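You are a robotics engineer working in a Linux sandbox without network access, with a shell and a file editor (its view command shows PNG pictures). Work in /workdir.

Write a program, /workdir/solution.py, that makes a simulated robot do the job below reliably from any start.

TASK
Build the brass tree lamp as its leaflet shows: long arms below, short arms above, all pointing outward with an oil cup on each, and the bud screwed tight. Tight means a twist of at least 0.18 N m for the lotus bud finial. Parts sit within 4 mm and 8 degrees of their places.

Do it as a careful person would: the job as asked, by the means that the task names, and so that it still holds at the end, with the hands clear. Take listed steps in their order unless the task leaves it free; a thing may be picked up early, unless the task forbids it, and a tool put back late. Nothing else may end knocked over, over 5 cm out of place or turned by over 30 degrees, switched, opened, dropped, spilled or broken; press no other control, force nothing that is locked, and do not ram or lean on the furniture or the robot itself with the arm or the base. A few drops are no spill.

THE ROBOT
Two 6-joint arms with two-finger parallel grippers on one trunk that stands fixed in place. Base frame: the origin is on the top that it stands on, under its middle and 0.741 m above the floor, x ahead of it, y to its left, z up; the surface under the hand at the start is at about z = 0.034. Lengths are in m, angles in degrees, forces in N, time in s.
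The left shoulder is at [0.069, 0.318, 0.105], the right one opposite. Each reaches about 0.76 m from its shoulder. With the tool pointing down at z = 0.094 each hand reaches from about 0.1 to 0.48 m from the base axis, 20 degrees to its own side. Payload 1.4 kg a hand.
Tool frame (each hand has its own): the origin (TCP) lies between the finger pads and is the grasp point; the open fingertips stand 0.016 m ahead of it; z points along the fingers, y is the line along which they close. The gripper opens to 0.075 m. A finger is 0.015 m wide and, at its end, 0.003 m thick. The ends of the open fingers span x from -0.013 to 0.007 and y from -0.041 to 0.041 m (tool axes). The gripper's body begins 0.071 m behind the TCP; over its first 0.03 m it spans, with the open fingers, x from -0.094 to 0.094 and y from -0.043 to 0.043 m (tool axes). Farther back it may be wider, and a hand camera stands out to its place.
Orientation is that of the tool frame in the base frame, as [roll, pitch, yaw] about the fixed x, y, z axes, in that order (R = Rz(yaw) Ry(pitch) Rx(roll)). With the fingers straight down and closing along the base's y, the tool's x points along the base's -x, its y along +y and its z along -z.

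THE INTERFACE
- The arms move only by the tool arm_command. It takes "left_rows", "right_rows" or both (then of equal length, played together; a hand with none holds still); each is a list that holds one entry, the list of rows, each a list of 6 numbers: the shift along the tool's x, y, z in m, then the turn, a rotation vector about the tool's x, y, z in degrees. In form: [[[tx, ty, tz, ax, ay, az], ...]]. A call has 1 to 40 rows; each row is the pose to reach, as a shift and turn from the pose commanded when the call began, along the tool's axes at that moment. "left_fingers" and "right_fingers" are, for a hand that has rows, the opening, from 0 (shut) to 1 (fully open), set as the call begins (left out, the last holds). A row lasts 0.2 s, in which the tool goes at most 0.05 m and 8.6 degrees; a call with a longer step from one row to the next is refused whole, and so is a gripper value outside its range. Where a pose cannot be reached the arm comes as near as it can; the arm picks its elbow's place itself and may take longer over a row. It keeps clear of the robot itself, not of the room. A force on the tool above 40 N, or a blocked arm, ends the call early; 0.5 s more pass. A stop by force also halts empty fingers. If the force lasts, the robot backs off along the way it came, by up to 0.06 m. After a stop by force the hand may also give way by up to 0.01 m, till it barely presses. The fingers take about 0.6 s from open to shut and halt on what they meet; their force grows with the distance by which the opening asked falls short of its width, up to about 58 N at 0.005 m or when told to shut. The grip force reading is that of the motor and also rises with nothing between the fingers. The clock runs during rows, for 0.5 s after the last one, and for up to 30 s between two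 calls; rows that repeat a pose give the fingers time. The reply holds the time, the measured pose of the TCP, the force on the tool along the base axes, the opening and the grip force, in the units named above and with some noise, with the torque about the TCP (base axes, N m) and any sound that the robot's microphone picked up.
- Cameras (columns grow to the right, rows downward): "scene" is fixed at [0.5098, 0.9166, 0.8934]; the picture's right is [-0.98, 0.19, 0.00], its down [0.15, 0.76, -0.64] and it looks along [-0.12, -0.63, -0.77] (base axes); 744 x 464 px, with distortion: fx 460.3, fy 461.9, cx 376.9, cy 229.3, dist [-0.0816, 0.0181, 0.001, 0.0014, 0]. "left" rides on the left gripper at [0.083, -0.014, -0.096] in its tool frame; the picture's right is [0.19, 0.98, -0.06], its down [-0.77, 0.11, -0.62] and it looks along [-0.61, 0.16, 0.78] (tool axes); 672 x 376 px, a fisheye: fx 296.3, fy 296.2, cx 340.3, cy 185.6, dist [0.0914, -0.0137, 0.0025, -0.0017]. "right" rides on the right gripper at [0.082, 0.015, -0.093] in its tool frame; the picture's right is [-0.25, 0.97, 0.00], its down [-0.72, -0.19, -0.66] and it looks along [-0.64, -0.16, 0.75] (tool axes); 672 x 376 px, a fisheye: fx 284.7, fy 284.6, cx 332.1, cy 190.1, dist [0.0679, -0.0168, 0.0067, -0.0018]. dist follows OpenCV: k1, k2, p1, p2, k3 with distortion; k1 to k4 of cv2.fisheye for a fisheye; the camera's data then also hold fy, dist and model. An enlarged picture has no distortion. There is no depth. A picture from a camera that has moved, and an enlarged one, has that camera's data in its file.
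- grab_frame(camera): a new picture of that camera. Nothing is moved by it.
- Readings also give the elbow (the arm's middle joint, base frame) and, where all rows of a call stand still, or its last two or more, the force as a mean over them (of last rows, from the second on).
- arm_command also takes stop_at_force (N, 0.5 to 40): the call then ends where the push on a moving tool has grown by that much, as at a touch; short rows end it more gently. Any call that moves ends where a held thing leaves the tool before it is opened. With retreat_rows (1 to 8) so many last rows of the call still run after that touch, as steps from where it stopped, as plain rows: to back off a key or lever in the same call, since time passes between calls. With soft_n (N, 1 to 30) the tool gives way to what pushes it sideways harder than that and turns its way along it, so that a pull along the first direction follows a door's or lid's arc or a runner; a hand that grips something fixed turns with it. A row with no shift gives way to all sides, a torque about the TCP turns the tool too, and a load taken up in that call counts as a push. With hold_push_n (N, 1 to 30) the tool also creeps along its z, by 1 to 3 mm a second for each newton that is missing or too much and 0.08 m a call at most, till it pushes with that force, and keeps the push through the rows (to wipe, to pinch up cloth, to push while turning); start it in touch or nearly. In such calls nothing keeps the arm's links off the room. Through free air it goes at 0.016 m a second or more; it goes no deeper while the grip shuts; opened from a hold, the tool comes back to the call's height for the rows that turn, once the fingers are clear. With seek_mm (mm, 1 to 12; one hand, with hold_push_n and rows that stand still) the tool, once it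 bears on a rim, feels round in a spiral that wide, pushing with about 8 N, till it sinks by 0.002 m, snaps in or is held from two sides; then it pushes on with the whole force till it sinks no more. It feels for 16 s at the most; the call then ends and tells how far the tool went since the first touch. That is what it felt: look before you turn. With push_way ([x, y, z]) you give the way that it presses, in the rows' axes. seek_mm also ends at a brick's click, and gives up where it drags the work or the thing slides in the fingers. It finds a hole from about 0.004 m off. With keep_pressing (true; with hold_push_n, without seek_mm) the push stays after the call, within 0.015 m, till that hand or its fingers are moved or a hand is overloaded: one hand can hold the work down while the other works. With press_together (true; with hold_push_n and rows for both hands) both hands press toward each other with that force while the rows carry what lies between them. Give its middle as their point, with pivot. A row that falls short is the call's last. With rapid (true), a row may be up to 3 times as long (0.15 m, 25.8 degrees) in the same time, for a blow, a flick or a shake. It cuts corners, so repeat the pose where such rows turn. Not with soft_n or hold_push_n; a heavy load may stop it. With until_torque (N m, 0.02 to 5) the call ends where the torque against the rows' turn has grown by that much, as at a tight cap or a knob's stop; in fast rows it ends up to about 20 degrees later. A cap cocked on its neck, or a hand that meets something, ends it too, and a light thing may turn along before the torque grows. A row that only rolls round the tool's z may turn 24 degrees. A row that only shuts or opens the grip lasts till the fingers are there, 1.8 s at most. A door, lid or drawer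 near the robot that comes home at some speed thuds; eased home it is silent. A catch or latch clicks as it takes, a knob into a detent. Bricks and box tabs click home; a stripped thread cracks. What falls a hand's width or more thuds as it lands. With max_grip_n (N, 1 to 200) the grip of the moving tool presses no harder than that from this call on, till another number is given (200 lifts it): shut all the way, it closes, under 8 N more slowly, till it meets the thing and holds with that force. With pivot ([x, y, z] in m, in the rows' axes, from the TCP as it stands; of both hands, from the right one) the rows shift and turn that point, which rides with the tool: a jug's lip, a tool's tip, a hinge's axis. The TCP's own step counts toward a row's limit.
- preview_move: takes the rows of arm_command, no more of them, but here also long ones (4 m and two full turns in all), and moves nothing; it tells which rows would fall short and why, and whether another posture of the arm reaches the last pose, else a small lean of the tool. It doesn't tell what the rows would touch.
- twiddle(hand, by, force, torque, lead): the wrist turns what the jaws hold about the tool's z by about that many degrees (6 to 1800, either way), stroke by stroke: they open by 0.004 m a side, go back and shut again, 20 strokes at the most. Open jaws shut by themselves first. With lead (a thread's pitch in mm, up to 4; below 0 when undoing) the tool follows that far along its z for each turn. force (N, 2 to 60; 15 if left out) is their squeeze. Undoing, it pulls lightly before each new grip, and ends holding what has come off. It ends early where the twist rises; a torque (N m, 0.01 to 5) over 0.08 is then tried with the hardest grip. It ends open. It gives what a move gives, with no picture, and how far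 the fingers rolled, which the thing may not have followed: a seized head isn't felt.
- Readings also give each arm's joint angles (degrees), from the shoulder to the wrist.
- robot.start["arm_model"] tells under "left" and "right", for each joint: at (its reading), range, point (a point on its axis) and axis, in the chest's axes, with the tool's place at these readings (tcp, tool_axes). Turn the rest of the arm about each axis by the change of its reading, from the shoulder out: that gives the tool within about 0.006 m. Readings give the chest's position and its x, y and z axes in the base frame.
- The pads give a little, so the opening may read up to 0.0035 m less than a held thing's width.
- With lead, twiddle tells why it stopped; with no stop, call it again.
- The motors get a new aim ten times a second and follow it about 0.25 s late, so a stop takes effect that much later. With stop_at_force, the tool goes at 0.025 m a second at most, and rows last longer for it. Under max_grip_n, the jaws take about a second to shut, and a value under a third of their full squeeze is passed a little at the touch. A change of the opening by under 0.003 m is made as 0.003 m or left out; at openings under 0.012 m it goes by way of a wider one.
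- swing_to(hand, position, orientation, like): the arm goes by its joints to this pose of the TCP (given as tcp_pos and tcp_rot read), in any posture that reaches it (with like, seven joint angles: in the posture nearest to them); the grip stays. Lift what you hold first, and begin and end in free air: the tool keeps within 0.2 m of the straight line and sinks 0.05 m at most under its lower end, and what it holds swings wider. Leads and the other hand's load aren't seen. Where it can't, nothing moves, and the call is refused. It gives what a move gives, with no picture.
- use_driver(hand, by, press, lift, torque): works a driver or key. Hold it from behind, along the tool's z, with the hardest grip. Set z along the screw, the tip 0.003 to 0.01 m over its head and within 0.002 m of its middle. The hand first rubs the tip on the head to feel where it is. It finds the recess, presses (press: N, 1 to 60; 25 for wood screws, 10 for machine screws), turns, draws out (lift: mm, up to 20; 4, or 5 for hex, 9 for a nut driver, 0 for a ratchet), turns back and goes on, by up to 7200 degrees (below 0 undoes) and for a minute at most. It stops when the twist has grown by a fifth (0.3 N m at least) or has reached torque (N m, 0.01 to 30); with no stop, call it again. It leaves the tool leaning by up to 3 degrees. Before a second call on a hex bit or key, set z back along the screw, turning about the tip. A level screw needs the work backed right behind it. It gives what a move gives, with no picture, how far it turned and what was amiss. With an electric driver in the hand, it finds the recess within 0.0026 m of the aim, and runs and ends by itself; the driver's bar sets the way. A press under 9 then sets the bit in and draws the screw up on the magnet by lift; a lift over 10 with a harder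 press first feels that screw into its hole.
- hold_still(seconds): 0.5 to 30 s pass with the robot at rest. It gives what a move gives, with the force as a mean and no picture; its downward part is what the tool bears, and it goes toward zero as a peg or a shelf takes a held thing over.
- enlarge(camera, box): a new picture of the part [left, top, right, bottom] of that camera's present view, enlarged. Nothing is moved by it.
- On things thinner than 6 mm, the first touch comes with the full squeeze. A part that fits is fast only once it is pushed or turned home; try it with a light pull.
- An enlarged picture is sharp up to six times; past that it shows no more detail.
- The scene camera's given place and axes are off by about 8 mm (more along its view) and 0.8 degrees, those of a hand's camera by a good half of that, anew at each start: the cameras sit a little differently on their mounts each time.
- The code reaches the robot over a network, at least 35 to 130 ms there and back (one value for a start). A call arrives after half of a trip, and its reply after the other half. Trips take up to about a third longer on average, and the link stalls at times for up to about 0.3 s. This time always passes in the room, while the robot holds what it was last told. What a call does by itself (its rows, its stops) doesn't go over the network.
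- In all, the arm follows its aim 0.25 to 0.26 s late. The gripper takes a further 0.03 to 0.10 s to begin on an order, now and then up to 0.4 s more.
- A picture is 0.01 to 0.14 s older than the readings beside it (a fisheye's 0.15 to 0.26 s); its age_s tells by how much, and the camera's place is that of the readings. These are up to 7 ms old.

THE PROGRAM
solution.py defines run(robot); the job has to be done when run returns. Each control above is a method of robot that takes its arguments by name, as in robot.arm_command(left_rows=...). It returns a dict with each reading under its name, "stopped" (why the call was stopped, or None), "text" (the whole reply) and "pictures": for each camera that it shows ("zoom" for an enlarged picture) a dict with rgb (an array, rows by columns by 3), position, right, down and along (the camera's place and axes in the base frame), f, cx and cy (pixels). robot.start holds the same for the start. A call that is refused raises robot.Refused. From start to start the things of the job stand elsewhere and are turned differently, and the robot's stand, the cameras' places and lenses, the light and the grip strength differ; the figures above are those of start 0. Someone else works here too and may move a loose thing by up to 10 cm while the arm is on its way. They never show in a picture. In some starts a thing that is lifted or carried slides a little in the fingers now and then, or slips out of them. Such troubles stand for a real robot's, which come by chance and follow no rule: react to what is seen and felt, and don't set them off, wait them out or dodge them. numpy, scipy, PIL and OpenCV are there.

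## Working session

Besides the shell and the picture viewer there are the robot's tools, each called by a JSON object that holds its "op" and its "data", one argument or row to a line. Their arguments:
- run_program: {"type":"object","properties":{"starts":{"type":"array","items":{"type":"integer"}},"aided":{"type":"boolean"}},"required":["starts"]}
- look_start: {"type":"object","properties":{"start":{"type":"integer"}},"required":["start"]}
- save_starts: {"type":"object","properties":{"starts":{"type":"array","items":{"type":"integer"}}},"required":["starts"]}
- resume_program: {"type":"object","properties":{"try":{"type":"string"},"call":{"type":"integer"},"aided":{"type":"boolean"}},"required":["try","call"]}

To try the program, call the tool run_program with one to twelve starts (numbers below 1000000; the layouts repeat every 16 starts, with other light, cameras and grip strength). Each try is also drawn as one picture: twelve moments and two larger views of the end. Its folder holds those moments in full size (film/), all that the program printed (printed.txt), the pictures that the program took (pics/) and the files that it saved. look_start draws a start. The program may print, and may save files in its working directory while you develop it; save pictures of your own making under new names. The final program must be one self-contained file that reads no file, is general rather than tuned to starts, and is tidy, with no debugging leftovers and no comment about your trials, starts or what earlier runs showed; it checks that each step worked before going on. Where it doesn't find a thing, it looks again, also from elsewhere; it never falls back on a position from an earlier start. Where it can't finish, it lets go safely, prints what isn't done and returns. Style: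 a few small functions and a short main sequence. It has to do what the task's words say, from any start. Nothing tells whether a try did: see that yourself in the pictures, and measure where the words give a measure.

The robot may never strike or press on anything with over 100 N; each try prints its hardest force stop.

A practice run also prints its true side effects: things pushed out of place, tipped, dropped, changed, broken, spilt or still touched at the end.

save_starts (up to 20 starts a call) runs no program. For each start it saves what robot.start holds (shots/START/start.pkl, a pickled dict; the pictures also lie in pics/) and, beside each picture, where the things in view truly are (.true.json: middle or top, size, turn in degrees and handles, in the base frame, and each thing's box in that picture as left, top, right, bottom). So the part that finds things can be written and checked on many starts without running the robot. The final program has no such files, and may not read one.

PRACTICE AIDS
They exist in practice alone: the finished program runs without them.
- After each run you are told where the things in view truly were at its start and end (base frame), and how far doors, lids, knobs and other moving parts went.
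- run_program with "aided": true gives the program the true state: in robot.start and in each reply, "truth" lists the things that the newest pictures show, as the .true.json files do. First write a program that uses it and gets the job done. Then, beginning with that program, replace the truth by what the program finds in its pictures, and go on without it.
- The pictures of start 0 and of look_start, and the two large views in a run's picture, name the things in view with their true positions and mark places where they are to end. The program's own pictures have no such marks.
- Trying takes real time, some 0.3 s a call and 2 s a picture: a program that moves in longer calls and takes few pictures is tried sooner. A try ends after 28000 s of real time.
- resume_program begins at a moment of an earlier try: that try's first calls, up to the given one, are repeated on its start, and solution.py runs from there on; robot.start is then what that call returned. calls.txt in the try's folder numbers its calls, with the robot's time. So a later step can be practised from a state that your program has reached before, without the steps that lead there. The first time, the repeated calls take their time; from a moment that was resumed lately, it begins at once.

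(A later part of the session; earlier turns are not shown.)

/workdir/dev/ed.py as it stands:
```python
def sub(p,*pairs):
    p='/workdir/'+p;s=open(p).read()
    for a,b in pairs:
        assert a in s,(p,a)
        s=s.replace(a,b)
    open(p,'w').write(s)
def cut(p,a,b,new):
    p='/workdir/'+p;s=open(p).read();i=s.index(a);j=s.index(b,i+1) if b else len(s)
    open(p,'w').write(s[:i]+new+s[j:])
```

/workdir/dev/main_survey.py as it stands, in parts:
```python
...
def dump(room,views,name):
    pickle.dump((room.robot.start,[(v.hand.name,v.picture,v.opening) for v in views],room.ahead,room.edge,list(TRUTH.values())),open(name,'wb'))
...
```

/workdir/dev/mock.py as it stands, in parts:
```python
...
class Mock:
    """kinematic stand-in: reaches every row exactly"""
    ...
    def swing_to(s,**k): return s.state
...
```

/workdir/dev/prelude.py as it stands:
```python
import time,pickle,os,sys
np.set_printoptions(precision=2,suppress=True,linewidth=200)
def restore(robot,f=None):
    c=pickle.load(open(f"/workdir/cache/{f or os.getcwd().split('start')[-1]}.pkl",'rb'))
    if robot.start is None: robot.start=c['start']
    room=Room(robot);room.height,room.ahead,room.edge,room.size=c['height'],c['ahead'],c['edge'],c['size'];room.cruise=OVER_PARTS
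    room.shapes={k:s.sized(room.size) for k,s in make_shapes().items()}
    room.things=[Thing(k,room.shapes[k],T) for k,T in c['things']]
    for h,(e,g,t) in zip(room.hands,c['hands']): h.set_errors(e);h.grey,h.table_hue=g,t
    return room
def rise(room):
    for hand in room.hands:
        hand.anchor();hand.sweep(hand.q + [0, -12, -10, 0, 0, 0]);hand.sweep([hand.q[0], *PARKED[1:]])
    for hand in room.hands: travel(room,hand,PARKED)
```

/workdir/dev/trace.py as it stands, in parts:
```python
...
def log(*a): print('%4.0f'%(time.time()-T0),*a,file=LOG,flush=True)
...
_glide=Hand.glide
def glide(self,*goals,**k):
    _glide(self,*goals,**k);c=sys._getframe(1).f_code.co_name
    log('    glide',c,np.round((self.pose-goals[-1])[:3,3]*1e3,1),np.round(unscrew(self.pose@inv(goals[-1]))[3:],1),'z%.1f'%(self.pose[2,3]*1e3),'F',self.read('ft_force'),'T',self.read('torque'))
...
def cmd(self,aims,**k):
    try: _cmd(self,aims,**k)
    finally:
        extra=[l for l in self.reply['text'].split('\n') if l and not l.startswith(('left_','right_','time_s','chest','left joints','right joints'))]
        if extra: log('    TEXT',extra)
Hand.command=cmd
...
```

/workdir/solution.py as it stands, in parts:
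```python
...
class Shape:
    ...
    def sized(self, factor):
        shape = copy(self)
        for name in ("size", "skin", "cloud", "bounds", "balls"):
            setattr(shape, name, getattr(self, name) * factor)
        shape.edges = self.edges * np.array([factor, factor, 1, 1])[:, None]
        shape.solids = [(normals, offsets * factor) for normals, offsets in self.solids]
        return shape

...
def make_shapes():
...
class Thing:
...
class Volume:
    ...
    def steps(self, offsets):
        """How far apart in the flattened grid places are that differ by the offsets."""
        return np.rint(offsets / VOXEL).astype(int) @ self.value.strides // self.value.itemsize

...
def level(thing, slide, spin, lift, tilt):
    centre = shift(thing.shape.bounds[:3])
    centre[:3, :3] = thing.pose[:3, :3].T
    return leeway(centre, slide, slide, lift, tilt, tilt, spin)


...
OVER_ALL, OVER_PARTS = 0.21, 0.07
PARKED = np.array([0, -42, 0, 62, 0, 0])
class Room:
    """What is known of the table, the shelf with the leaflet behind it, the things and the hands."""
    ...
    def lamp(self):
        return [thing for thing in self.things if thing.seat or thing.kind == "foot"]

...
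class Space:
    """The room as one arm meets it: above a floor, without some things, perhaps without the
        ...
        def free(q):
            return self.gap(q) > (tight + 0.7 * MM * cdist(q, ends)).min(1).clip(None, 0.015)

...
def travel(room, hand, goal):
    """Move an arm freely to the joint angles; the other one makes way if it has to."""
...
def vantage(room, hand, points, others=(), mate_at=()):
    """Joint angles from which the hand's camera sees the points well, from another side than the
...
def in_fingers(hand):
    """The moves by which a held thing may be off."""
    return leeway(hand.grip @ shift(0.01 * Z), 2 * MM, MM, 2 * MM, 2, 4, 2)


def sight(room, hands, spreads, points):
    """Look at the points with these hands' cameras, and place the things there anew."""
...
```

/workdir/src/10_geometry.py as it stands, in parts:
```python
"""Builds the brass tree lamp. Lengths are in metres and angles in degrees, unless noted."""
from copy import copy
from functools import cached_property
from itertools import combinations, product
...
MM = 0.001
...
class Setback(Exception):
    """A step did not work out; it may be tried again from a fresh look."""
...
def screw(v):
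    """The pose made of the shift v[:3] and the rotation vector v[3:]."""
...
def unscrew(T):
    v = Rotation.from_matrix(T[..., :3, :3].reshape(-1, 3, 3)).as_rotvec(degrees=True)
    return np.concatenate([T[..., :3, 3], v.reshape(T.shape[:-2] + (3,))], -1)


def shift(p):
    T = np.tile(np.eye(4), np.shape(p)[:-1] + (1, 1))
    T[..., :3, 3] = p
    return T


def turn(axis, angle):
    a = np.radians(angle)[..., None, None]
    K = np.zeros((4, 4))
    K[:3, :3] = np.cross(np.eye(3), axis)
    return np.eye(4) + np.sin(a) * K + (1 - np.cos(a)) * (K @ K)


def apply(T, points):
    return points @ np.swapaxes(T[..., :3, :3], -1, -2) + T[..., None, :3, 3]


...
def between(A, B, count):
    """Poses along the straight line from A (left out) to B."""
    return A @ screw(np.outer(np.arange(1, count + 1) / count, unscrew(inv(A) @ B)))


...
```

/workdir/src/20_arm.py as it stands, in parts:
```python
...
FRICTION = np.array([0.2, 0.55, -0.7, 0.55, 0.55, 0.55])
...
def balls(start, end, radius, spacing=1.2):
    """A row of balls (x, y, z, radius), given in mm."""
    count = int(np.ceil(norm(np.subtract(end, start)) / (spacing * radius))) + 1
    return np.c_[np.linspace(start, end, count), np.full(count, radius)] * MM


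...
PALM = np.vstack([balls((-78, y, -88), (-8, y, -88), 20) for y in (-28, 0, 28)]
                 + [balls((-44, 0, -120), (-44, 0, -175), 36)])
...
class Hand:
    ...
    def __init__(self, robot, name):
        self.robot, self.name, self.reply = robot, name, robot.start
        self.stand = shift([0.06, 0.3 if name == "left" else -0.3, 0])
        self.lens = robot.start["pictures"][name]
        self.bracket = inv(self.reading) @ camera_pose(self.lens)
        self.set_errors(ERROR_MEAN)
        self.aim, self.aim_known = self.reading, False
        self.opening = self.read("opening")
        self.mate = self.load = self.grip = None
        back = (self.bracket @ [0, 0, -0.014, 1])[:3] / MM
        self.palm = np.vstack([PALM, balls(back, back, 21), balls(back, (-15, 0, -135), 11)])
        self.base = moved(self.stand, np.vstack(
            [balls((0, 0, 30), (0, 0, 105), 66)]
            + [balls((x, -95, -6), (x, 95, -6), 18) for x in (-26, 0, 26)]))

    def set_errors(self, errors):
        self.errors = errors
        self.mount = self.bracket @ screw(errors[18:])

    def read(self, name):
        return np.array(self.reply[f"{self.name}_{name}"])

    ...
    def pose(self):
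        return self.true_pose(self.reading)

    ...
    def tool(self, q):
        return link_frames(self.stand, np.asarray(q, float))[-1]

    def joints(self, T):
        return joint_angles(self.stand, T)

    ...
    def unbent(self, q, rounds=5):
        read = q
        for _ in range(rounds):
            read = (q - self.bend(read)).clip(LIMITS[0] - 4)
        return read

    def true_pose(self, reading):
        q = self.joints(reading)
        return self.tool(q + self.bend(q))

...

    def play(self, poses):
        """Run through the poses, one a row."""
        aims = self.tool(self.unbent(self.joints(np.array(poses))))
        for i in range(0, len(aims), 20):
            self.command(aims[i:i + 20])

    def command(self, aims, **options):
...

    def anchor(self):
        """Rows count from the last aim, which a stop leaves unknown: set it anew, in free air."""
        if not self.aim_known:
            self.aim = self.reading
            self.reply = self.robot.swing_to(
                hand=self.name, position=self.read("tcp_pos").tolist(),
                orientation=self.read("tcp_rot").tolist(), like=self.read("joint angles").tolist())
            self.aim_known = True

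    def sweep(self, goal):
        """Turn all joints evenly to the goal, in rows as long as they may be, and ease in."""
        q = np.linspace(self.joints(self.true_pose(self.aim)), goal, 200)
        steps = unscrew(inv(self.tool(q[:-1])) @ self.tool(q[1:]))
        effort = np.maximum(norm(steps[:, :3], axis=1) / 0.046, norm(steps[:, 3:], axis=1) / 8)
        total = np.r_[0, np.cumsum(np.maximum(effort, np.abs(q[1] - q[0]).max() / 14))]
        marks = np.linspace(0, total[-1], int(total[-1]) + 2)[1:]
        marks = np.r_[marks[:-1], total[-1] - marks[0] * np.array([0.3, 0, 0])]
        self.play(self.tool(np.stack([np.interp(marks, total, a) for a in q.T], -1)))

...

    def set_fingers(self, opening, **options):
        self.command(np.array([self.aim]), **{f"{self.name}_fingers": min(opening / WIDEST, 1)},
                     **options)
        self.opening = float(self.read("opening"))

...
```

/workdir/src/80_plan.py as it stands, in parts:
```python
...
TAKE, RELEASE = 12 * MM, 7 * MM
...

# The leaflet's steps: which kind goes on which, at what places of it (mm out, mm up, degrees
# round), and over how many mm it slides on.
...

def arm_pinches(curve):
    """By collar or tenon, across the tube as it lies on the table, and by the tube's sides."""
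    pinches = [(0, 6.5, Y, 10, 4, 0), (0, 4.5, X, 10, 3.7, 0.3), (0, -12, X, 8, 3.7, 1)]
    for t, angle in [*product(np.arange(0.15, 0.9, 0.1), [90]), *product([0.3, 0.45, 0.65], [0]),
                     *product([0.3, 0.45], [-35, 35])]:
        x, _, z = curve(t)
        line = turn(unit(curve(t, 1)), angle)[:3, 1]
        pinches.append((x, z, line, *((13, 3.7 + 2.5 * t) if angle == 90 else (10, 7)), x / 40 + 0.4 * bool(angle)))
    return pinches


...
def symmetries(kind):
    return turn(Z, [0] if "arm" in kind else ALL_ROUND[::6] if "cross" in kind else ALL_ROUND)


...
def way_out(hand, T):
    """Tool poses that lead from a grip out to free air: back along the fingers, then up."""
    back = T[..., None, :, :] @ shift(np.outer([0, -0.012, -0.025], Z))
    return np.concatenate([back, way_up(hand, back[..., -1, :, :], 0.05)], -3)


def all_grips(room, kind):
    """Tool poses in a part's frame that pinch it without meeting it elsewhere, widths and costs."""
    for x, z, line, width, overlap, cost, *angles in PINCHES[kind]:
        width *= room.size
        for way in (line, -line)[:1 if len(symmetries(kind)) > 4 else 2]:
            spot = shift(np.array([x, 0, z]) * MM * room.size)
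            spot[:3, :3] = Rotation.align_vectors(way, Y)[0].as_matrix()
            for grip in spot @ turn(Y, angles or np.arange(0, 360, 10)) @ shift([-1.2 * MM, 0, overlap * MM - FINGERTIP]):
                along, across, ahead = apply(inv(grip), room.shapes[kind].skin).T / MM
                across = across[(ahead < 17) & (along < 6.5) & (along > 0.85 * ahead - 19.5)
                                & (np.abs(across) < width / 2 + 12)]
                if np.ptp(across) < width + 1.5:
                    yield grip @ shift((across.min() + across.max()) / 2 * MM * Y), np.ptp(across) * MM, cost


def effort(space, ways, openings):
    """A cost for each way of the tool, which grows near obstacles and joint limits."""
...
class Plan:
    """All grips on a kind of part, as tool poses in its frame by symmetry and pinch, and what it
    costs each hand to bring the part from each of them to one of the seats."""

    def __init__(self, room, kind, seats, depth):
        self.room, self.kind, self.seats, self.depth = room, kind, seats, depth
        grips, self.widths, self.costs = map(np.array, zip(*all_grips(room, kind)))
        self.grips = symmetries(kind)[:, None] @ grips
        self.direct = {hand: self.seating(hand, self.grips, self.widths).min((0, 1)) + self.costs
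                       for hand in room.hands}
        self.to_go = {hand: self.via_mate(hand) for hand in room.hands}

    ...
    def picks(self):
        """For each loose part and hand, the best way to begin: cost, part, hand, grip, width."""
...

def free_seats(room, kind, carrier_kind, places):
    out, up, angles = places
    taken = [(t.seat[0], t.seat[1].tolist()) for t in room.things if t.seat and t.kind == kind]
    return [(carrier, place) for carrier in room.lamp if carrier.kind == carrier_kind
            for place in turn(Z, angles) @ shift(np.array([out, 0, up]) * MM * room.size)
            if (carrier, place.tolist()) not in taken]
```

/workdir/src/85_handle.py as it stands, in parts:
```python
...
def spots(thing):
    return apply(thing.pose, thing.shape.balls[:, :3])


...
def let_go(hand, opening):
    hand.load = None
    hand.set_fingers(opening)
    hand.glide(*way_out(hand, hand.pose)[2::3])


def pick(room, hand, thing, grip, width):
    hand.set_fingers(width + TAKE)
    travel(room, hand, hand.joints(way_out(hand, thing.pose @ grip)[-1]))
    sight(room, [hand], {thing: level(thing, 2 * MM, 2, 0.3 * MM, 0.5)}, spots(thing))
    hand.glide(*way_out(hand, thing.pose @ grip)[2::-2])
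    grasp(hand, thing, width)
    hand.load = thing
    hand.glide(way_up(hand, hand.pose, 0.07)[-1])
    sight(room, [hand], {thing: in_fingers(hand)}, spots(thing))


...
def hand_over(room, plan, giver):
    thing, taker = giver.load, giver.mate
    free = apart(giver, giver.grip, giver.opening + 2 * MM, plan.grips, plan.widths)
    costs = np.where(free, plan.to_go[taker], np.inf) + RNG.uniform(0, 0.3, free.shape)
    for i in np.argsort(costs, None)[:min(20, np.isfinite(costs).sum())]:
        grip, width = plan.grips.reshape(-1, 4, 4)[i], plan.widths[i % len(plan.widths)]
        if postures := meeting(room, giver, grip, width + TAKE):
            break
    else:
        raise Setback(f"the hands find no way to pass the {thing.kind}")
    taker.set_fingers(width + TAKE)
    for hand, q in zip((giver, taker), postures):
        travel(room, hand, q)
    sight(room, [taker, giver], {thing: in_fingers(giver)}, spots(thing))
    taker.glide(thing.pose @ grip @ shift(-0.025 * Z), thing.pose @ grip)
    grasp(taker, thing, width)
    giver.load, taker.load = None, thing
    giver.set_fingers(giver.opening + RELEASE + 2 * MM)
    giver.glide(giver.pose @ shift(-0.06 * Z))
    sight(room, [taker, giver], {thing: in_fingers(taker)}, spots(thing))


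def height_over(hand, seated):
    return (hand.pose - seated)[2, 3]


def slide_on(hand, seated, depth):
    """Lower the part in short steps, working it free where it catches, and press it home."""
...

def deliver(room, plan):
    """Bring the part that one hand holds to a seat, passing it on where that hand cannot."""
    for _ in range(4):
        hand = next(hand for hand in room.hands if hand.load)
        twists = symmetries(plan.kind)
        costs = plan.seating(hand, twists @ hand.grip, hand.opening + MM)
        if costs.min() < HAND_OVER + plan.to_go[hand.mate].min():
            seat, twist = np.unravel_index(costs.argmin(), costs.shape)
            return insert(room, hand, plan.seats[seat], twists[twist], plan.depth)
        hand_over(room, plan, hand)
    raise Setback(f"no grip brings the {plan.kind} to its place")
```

```bash
cd /workdir/dev && python3 - <<'E'
from ed import *
sub('src/20_arm.py',
('''        self.aim, self.aim_known = self.reading, False
        self.opening =''','''        self.forget_aim()
        self.opening ='''),
('self.unbent(self.joints(np.array(poses))))\n        for i in range(0, len(aims), 20):\n            self.command(aims[i:i + 20])','self.unbent(self.joints(np.array(poses))) + self.trim)\n        self.goal = poses[-1]\n        for i in range(0, len(aims), 20):\n            self.command(aims[i:i + 20], **options)'),
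('def play(self, poses):','def play(self, poses, **options):'),
('''            self.aim, self.aim_known = self.reading, False
        if thing''','''            self.forget_aim()
        if thing'''),
('''    def anchor(self):''','''    def forget_aim(self):
        self.goal, self.aim, self.trim, self.aim_known = self.pose, self.reading, np.zeros(6), False

    def anchor(self):'''),
('''            self.aim = self.reading
            self.reply = self.robot.swing_to(''','''            self.forget_aim()
            self.reply = self.robot.swing_to('''),
('self.joints(self.true_pose(self.aim))','self.joints(self.goal)'))
cut('src/20_arm.py','    def glide','    def set_fingers','''    def glide(self, *goals, tremble=True):
        """Go straight from goal to goal, and shake off the joints' friction with a fading tremble."""
        poses = [self.goal]
        for goal in goals:
            move = unscrew(inv(poses[-1]) @ goal)
            poses += [*between(poses[-1], goal, int(max(norm(move[:3]) / 0.01, norm(move[3:]) / 5)) + 1)]
        swings = np.linspace(1, 0, 8) * (-1)**np.arange(8) if tremble else [0]
        self.play([*poses[1:], *self.tool(self.joints(poses[-1]) + np.outer(swings, FRICTION))])

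    def settle(self, goal):
        """Glide to a goal in free air, and make up for the sag under the load."""
        for gain in (0.9, 0.6, 0.4, 0.3):
            self.glide(goal)
            if not 0.8 * MM < norm((self.pose - goal)[:3, 3]) < 0.01:
                break
            self.trim = self.trim + gain * (self.joints(goal) - self.q)

    def relax(self):
        """Stop pushing."""
        self.trim = np.zeros(6)
        self.play([self.pose])

''')
cut('src/80_plan.py','# The leaflet','def arm_pinches','''# The leaflet's steps. A kind goes on a carrier so many mm out and up, at these angles. It clears
# the carrier when `depth` mm above its seat, and fits it closely over the last `snug` mm.
Step = namedtuple("Step", "kind carrier out up angles depth snug")
STEPS = [Step("large cross", "foot", 0, 66, [0], 118, 79),
         Step("long arm", "large cross", 19, 22, [0, 90, 180, 270], 21, 21),
         Step("cup", "long arm", 88, 28, [0], 12, 11),
         Step("spacer", "foot", 0, 88, [0], 96, 57),
         Step("small cross", "foot", 0, 147, [45], 37, 22),
         Step("short arm", "small cross", 16.8, 22, [0, 90, 180, 270], 21, 21),
         Step("cup", "short arm", 54, 28, [0], 12, 11),
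         Step("bud", "foot", 0, 169, [0], 15, 15)]


''')
sub('src/10_geometry.py',('from copy','from collections import namedtuple\nfrom copy'))
sub('src/80_plan.py',('''    def __init__(self, room, kind, seats, depth):
        self.room, self.kind, self.seats, self.depth = room, kind, seats, depth
        grips, self.widths, self.costs = map(np.array, zip(*all_grips(room, kind)))
        self.grips = symmetries(kind)[:, None] @ grips
''','''    def __init__(self, room, step):
        self.room, self.kind, self.seats = room, step.kind, free_seats(room, step)
        self.depth, self.snug = step.depth * MM * room.size, step.snug * MM * room.size
        self.grips, self.widths, self.costs = all_grips(room, step.kind)
'''),('''def all_grips(room, kind):
    """Tool poses in a part's frame that pinch it without meeting it elsewhere, widths and costs."""
''','''@cache
def all_grips(room, kind):
    """The tool poses in a part's frame, by symmetry and pinch, that meet it nowhere else, with
    their widths and costs."""
    found = []
'''),('''                    yield grip @ shift((across.min() + across.max()) / 2 * MM * Y), np.ptp(across) * MM, cost
''','''                    middle = (across.min() + across.max()) / 2
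                    found.append((grip @ shift(middle * MM * Y), round(np.ptp(across)) * MM, cost))
    grips, widths, costs = map(np.array, zip(*found))
    return symmetries(kind)[:, None] @ grips, widths, costs
'''),('''    """All grips on a kind of part, as tool poses in its frame by symmetry and pinch, and what it
    costs each hand to bring the part from each of them to one of the seats."""''','''    """What it costs each hand to bring a step's part from each grip to one of the free seats."""'''))
sub('src/10_geometry.py',('import cached_property','import cache, cached_property'))
cut('src/80_plan.py','def free_seats',None,'''def free_seats(room, step):
    taken = [(t.seat[0], t.seat[1].tolist()) for t in room.things if t.seat]
    return [(carrier, place) for carrier in room.lamp if carrier.kind == step.carrier
            for place in turn(Z, step.angles) @ shift(np.array([step.out, 0, step.up]) * MM * room.size)
            if (carrier, place.tolist()) not in taken]
''')
cut('src/85_handle.py','def height_over','def deliver','''def slide_on(hand, seated, plan):
    """Lower the part in short steps, working it free where it catches, and press it home."""
    for height in np.arange(plan.snug + 3 * MM, plan.depth + 0.014, 0.013)[::-1]:
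        hand.settle(shift(height * Z) @ seated)
    heights = np.linspace(plan.snug - 3 * MM, -3 * MM, int(plan.snug / 0.008) + 2)
    for height in heights:
        for k in range(10):
            nudge = 0.25 * k * np.r_[MM * (turn(Z, 135 * k)[:3, 0] - 2 * Z), 0, 0, 1.5 * (-1)**k]
            goal = shift(height * Z) @ seated @ inv(hand.grip) @ screw(nudge) @ hand.grip
            hand.glide(goal, tremble=k > 0 or height == heights[0])
            if (hand.pose - seated)[2, 3] < max(height + 3 * MM, 1.5 * MM):
                break
        else:
            hand.glide(shift((plan.depth + 0.02) * Z) @ seated)
            raise Setback(f"the {plan.kind} does not slide on")


def line_up(room, hand, plan, seat, twist):
    """Bring the held part over its seat, watched by both cameras. Gives the tool's seated pose."""
    thing, watcher, (carrier, place) = hand.load, hand.mate, seat

    def over(height):
        return shift(height * Z) @ carrier.pose @ place @ twist @ hand.grip

    def joint():
        points = apply(over(plan.depth + 0.012) @ inv(hand.grip), thing.shape.balls[:, :3])
        points = np.vstack([points, spots(carrier)])
        mouth = (carrier.pose @ place)[:3, 3] + ("arm" not in thing.kind) * plan.depth * Z
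        return points[norm(points - mouth, axis=1) < 0.05]

    q = hand.joints(np.array([hand.pose, *way_out(hand, over(0)), over(plan.depth + 0.02)]))
    post = vantage(room, watcher, joint(), [(over(plan.depth) @ hand.mount)[:3, 3]], q)
    travel(room, watcher, post)
    travel(room, hand, q[-1])
    travel(room, watcher, post)
    for _ in range(3):
        sight(room, [hand, watcher], {thing: in_fingers(hand), carrier: level(carrier, 1.5 * MM, 1, MM, 0.3)}, joint())
        if norm((hand.pose - over(0))[:2, 3]) < 5 * MM and norm(unscrew(inv(hand.pose) @ over(0))[3:]) < 3:
            break
        hand.glide(over(plan.depth + 0.015))
    return over(0)


def insert(room, hand, plan, seat, twist):
    thing, seated = hand.load, line_up(room, hand, plan, seat, twist)
    slide_on(hand, seated, plan)
    hand.relax()
    thing.pose, thing.seat = seated @ inv(hand.grip), seat
    let_go(hand, hand.opening + RELEASE + MM)
    sight(room, [hand, hand.mate], {thing: level(thing, MM, 2, MM, 1)}, spots(thing))


''')
sub('src/85_handle.py',('insert(room, hand, plan.seats[seat], twists[twist], plan.depth)','insert(room, hand, plan, plan.seats[seat], twists[twist])'),
('''RNG.uniform(0, 0.3, free.shape)
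    for i in np.argsort(costs, None)[:min(20,''','''RNG.uniform(0, 0.3, free.shape)
    costs += 2 * (plan.grips[..., :3, 2] @ giver.grip[:3, 2] - 0.3).clip(0)
    for i in np.argsort(costs, None)[:min(80,'''),
('''    hand.set_fingers(width + TAKE)
    travel(room, hand, hand''','''    travel(room, hand.mate, PARKED)
    hand.set_fingers(width + TAKE)
    travel(room, hand, hand'''),
('''    giver.set_fingers(giver.opening''','''    giver.relax()
    giver.set_fingers(giver.opening'''))
sub('dev/trace.py',("if extra: log('    TEXT',extra)","if extra: log('    TEXT',extra,self.q.round(1).tolist(),self.mate.q.round(1).tolist())"))
E
cat >> prelude.py <<'E'
def save_state(room,name):
    ix={t:i for i,t in enumerate(room.things)}
    pickle.dump(([(t.kind,t.pose,t.seat and (ix[t.seat[0]],t.seat[1]),t.lost) for t in room.things],[(ix.get(h.load),h.grip,h.opening,h.bracket,h.lens,h.errors,h.grey,h.table_hue) for h in room.hands],(room.height,room.ahead,room.edge,room.size),{k:v for k,v in room.hands[0].reply.items() if k!='pictures'}),open(name,'wb'))
def load_state(robot,path):
    ts,hs,r,reply=pickle.load(open(path,'rb'))
    robot.start=dict(robot.start or reply,pictures={'left':hs[0][4],'right':hs[1][4]})
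    room=Room(robot);room.height,room.ahead,room.edge,room.size=r;room.cruise=OVER_PARTS
    room.shapes={k:s.sized(room.size) for k,s in make_shapes().items()}
    room.things=[Thing(t[0],room.shapes[t[0]],t[1]) for t in ts]
    for t,(_,_,s,l) in zip(room.things,ts): t.seat=s and (room.things[s[0]],s[1]);t.lost=l
    for h,(l,h.grip,h.opening,h.bracket,_,e,h.grey,h.table_hue) in zip(room.hands,hs):
        h.set_errors(e);h.load=None if l is None else room.things[l];h.forget_aim()
        back=(h.bracket@[0,0,-.014,1])[:3]/MM;h.palm=np.vstack([PALM,balls(back,back,21),balls(back,(-15,0,-135),11)])
    return room
E
cat > main_x.py <<'E'
def arc(room,hand,grip,opening,foot,zs):
    A=np.arange(0,720,5)
    ways=foot.pose@turn(Z,A)[:,None]@shift(np.outer(zs,Z))@grip
    ok=np.isfinite(effort(Space(room,hand,alone=True,without=[t for t in room.things if t.kind=='bud']),ways,opening))
    lab,n=ndimage.label(ok);k=np.bincount(lab)[1:].argmax()+1
    return A[lab==k][::-1][1:-1]
def run(robot):
    room=restore(robot);rise(room);n=0
    for step in [STEPS[i] for i in (0,3,4)]:
        plan=Plan(room,step)
        cost,thing,hand,grip,w=min(plan.picks(),key=lambda p:p[0])
        pick(room,hand,thing,grip,w);deliver(room,plan)
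    plan=Plan(room,STEPS[7]);cost,bud,hand,grip,w=min(plan.picks(),key=lambda p:p[0]);log('PLAN',cost)
    pick(room,hand,bud,grip,w)
    if cost>4: hand_over(room,plan,hand);hand=hand.mate
    save_state(room,'state.pkl');log('SAVED',hand.reply['time_s'],unscrew(hand.grip),hand.grip[2,2])
    foot=room.things[0];s=room.size
    A=arc(room,hand,hand.grip,hand.opening+.009,foot,[.169*s,.2*s]);log('arc',A[0],A[-1]);A=A[:30]
    seated=line_up(room,hand,plan,plan.seats[0],turn(Z,A[0]))
    at=lambda z,a:foot.pose@shift((.169*s+z*MM)*Z)@turn(Z,a)@hand.grip
    def st(tag):
        P=inv(foot.pose)@hand.pose@inv(hand.grip);log(tag,'xy',P[:2,3]*1e3,'z%.1f'%(P[2,3]*1e3-169*s),'F',hand.read('ft_force'),'T',hand.read('torque'),hand.read('opening'))
    hand.settle(at(18,A[0]))
    for z in (15,13,11,9,7,5,3):
        hand.glide(at(z,A[0]));st(f'down{z}')
        if (hand.pose-at(z,A[0]))[2,3]>.004: break
    hand.load=None
    for k in range(36):
        try:
            for part in np.array_split(A,2): hand.play(at(z,part),until_torque=.25);st(f' turn{k}')
        except Setback: st('stop');break
        if k<2:
            hand.glide(at(z+9,A[-1]),tremble=False);st('pull');hand.glide(at(z,A[-1]))
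        hand.trim*=0;z=(hand.pose-at(0,A[-1]))[2,3]*1e3 if k==0 else z
        hand.set_fingers(hand.opening+.009);hand.play(at(z,A[::-1]))
        if k%4==0:
            bud.pose=at(z,0)@inv(hand.grip)
            try: sight(room,[hand,hand.mate],{bud:level(bud,MM,.1,2*MM,1),room.lamp[-1]:level(room.lamp[-1],MM,1,MM,.3)},spots(bud))
            except Setback: pass
            z=(bud.pose-foot.pose)[2,3]*1e3-169*s;log('BUD z',z)
        hand.set_fingers(0,max_grip_n=25)
    save_state(room,'state2.pkl');log('SAVED',hand.reply['time_s'])
    C=shift(bud.pose[:3,3]);P=hand.pose
    for a in range(2,22,2): hand.play([C@turn(Z,-a)@inv(C)@P]*2);st(f'more{a}')
    hand.relax();let_go(hand,hand.opening+.009)
E
cd ..; python3 build.py dev/prelude.py dev/trace.py dev/main_x.py; cat > dev/dry.py <<'E'
"""dry run of solution.py on the kinematic mock, without vision"""
from cached import *
import os
f=sys.argv[1];os.makedirs(f'/tmp/dry_start{f}',exist_ok=True);os.chdir(f'/tmp/dry_start{f}')
G={};exec(compile(open('/workdir/solution.py').read(),'/workdir/solution.py','exec'),G)
G['sight']=lambda *a:None
def grasp(hand,thing,w,**k): hand.set_fingers(w);hand.grip=inv(thing.pose)@hand.pose
G['grasp']=grasp
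G['run'](Mock(pickle.load(open(f'/workdir/cache/{f}.pkl','rb'))['start']))
E
cd dev; python3 dry.py 18; grep -v "glide\|finge\| turn" /tmp/dry_start18/log.txt | cut -c1-100 | head -20
```

```text
   1 pick left large cross
   1 insert left large cross
   9 pick left spacer
  10 insert left spacer
  12 pick left small cross
  12 insert left small cross
  16 PLAN 1.4073650520612082
  16 pick left bud
  16 SAVED 0.0 [ -0.     0.01   0.04  76.58  76.58 -64.26] -0.17364817765319485
  16 arc 145 40
  18 down15 xy [-0.  0.] z15.0 F [-0.8 -0.2 -0.3] T [0.   0.02 0.  ] 0.03
  18 down13 xy [-0.  0.] z13.0 F [-0.8 -0.2 -0.3] T [0.   0.02 0.  ] 0.03
  18 down11 xy [-0.  0.] z11.0 F [-0.8 -0.2 -0.3] T [0.   0.02 0.  ] 0.03
  18 down9 xy [-0.  0.] z9.0 F [-0.8 -0.2 -0.3] T [0.   0.02 0.  ] 0.03
  18 down7 xy [-0.  0.] z7.0 F [-0.8 -0.2 -0.3] T [0.   0.02 0.  ] 0.03
  18 down5 xy [-0.  0.] z5.0 F [-0.8 -0.2 -0.3] T [0.   0.02 0.  ] 0.03
  18 down3 xy [-0.  0.] z3.0 F [-0.8 -0.2 -0.3] T [0.   0.02 0.  ] 0.03
  18 pull xy [-0. -0.] z12.0 F [-0.8 -0.2 -0.3] T [0.   0.02 0.  ] 0.03
  18 BUD z 2.9999129086496907
  18 pull xy [-0. -0.] z12.0 F [-0.8 -0.2 -0.3] T [0.   0.02 0.  ] 0.0
```

```bash
cd /workdir && wc -l src/*.py dev/*.py
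```

```text
    75 src/10_geometry.py
   277 src/20_arm.py
   144 src/30_view.py
   107 src/40_calibrate.py
   143 src/50_shapes.py
   127 src/55_fit.py
   135 src/58_find.py
   116 src/60_room.py
    75 src/70_survey.py
    48 src/75_sight.py
   153 src/80_plan.py
   135 src/85_handle.py
    13 dev/a.py
    13 dev/b.py
    76 dev/bot0.py
     5 dev/cached.py
     9 dev/dry.py
     9 dev/ed.py
    26 dev/errfit.py
    54 dev/kin.py
  1557 dev/lib.py
    47 dev/main_close.py
    21 dev/main_survey.py
    45 dev/main_x.py
     4 dev/mkcache.py
    23 dev/mock.py
   112 dev/off.py
     8 dev/plot.py
    28 dev/prelude.py
    64 dev/sfm.py
    42 dev/shapefit.py
    15 dev/t_all.py
    23 dev/t_edge.py
    14 dev/t_find.py
    16 dev/t_fit.py
    29 dev/t_free.py
    14 dev/t_mock.py
    18 dev/t_plan.py
    12 dev/t_shape.py
    11 dev/t_shape2.py
    39 dev/trace.py
  3882 total
```

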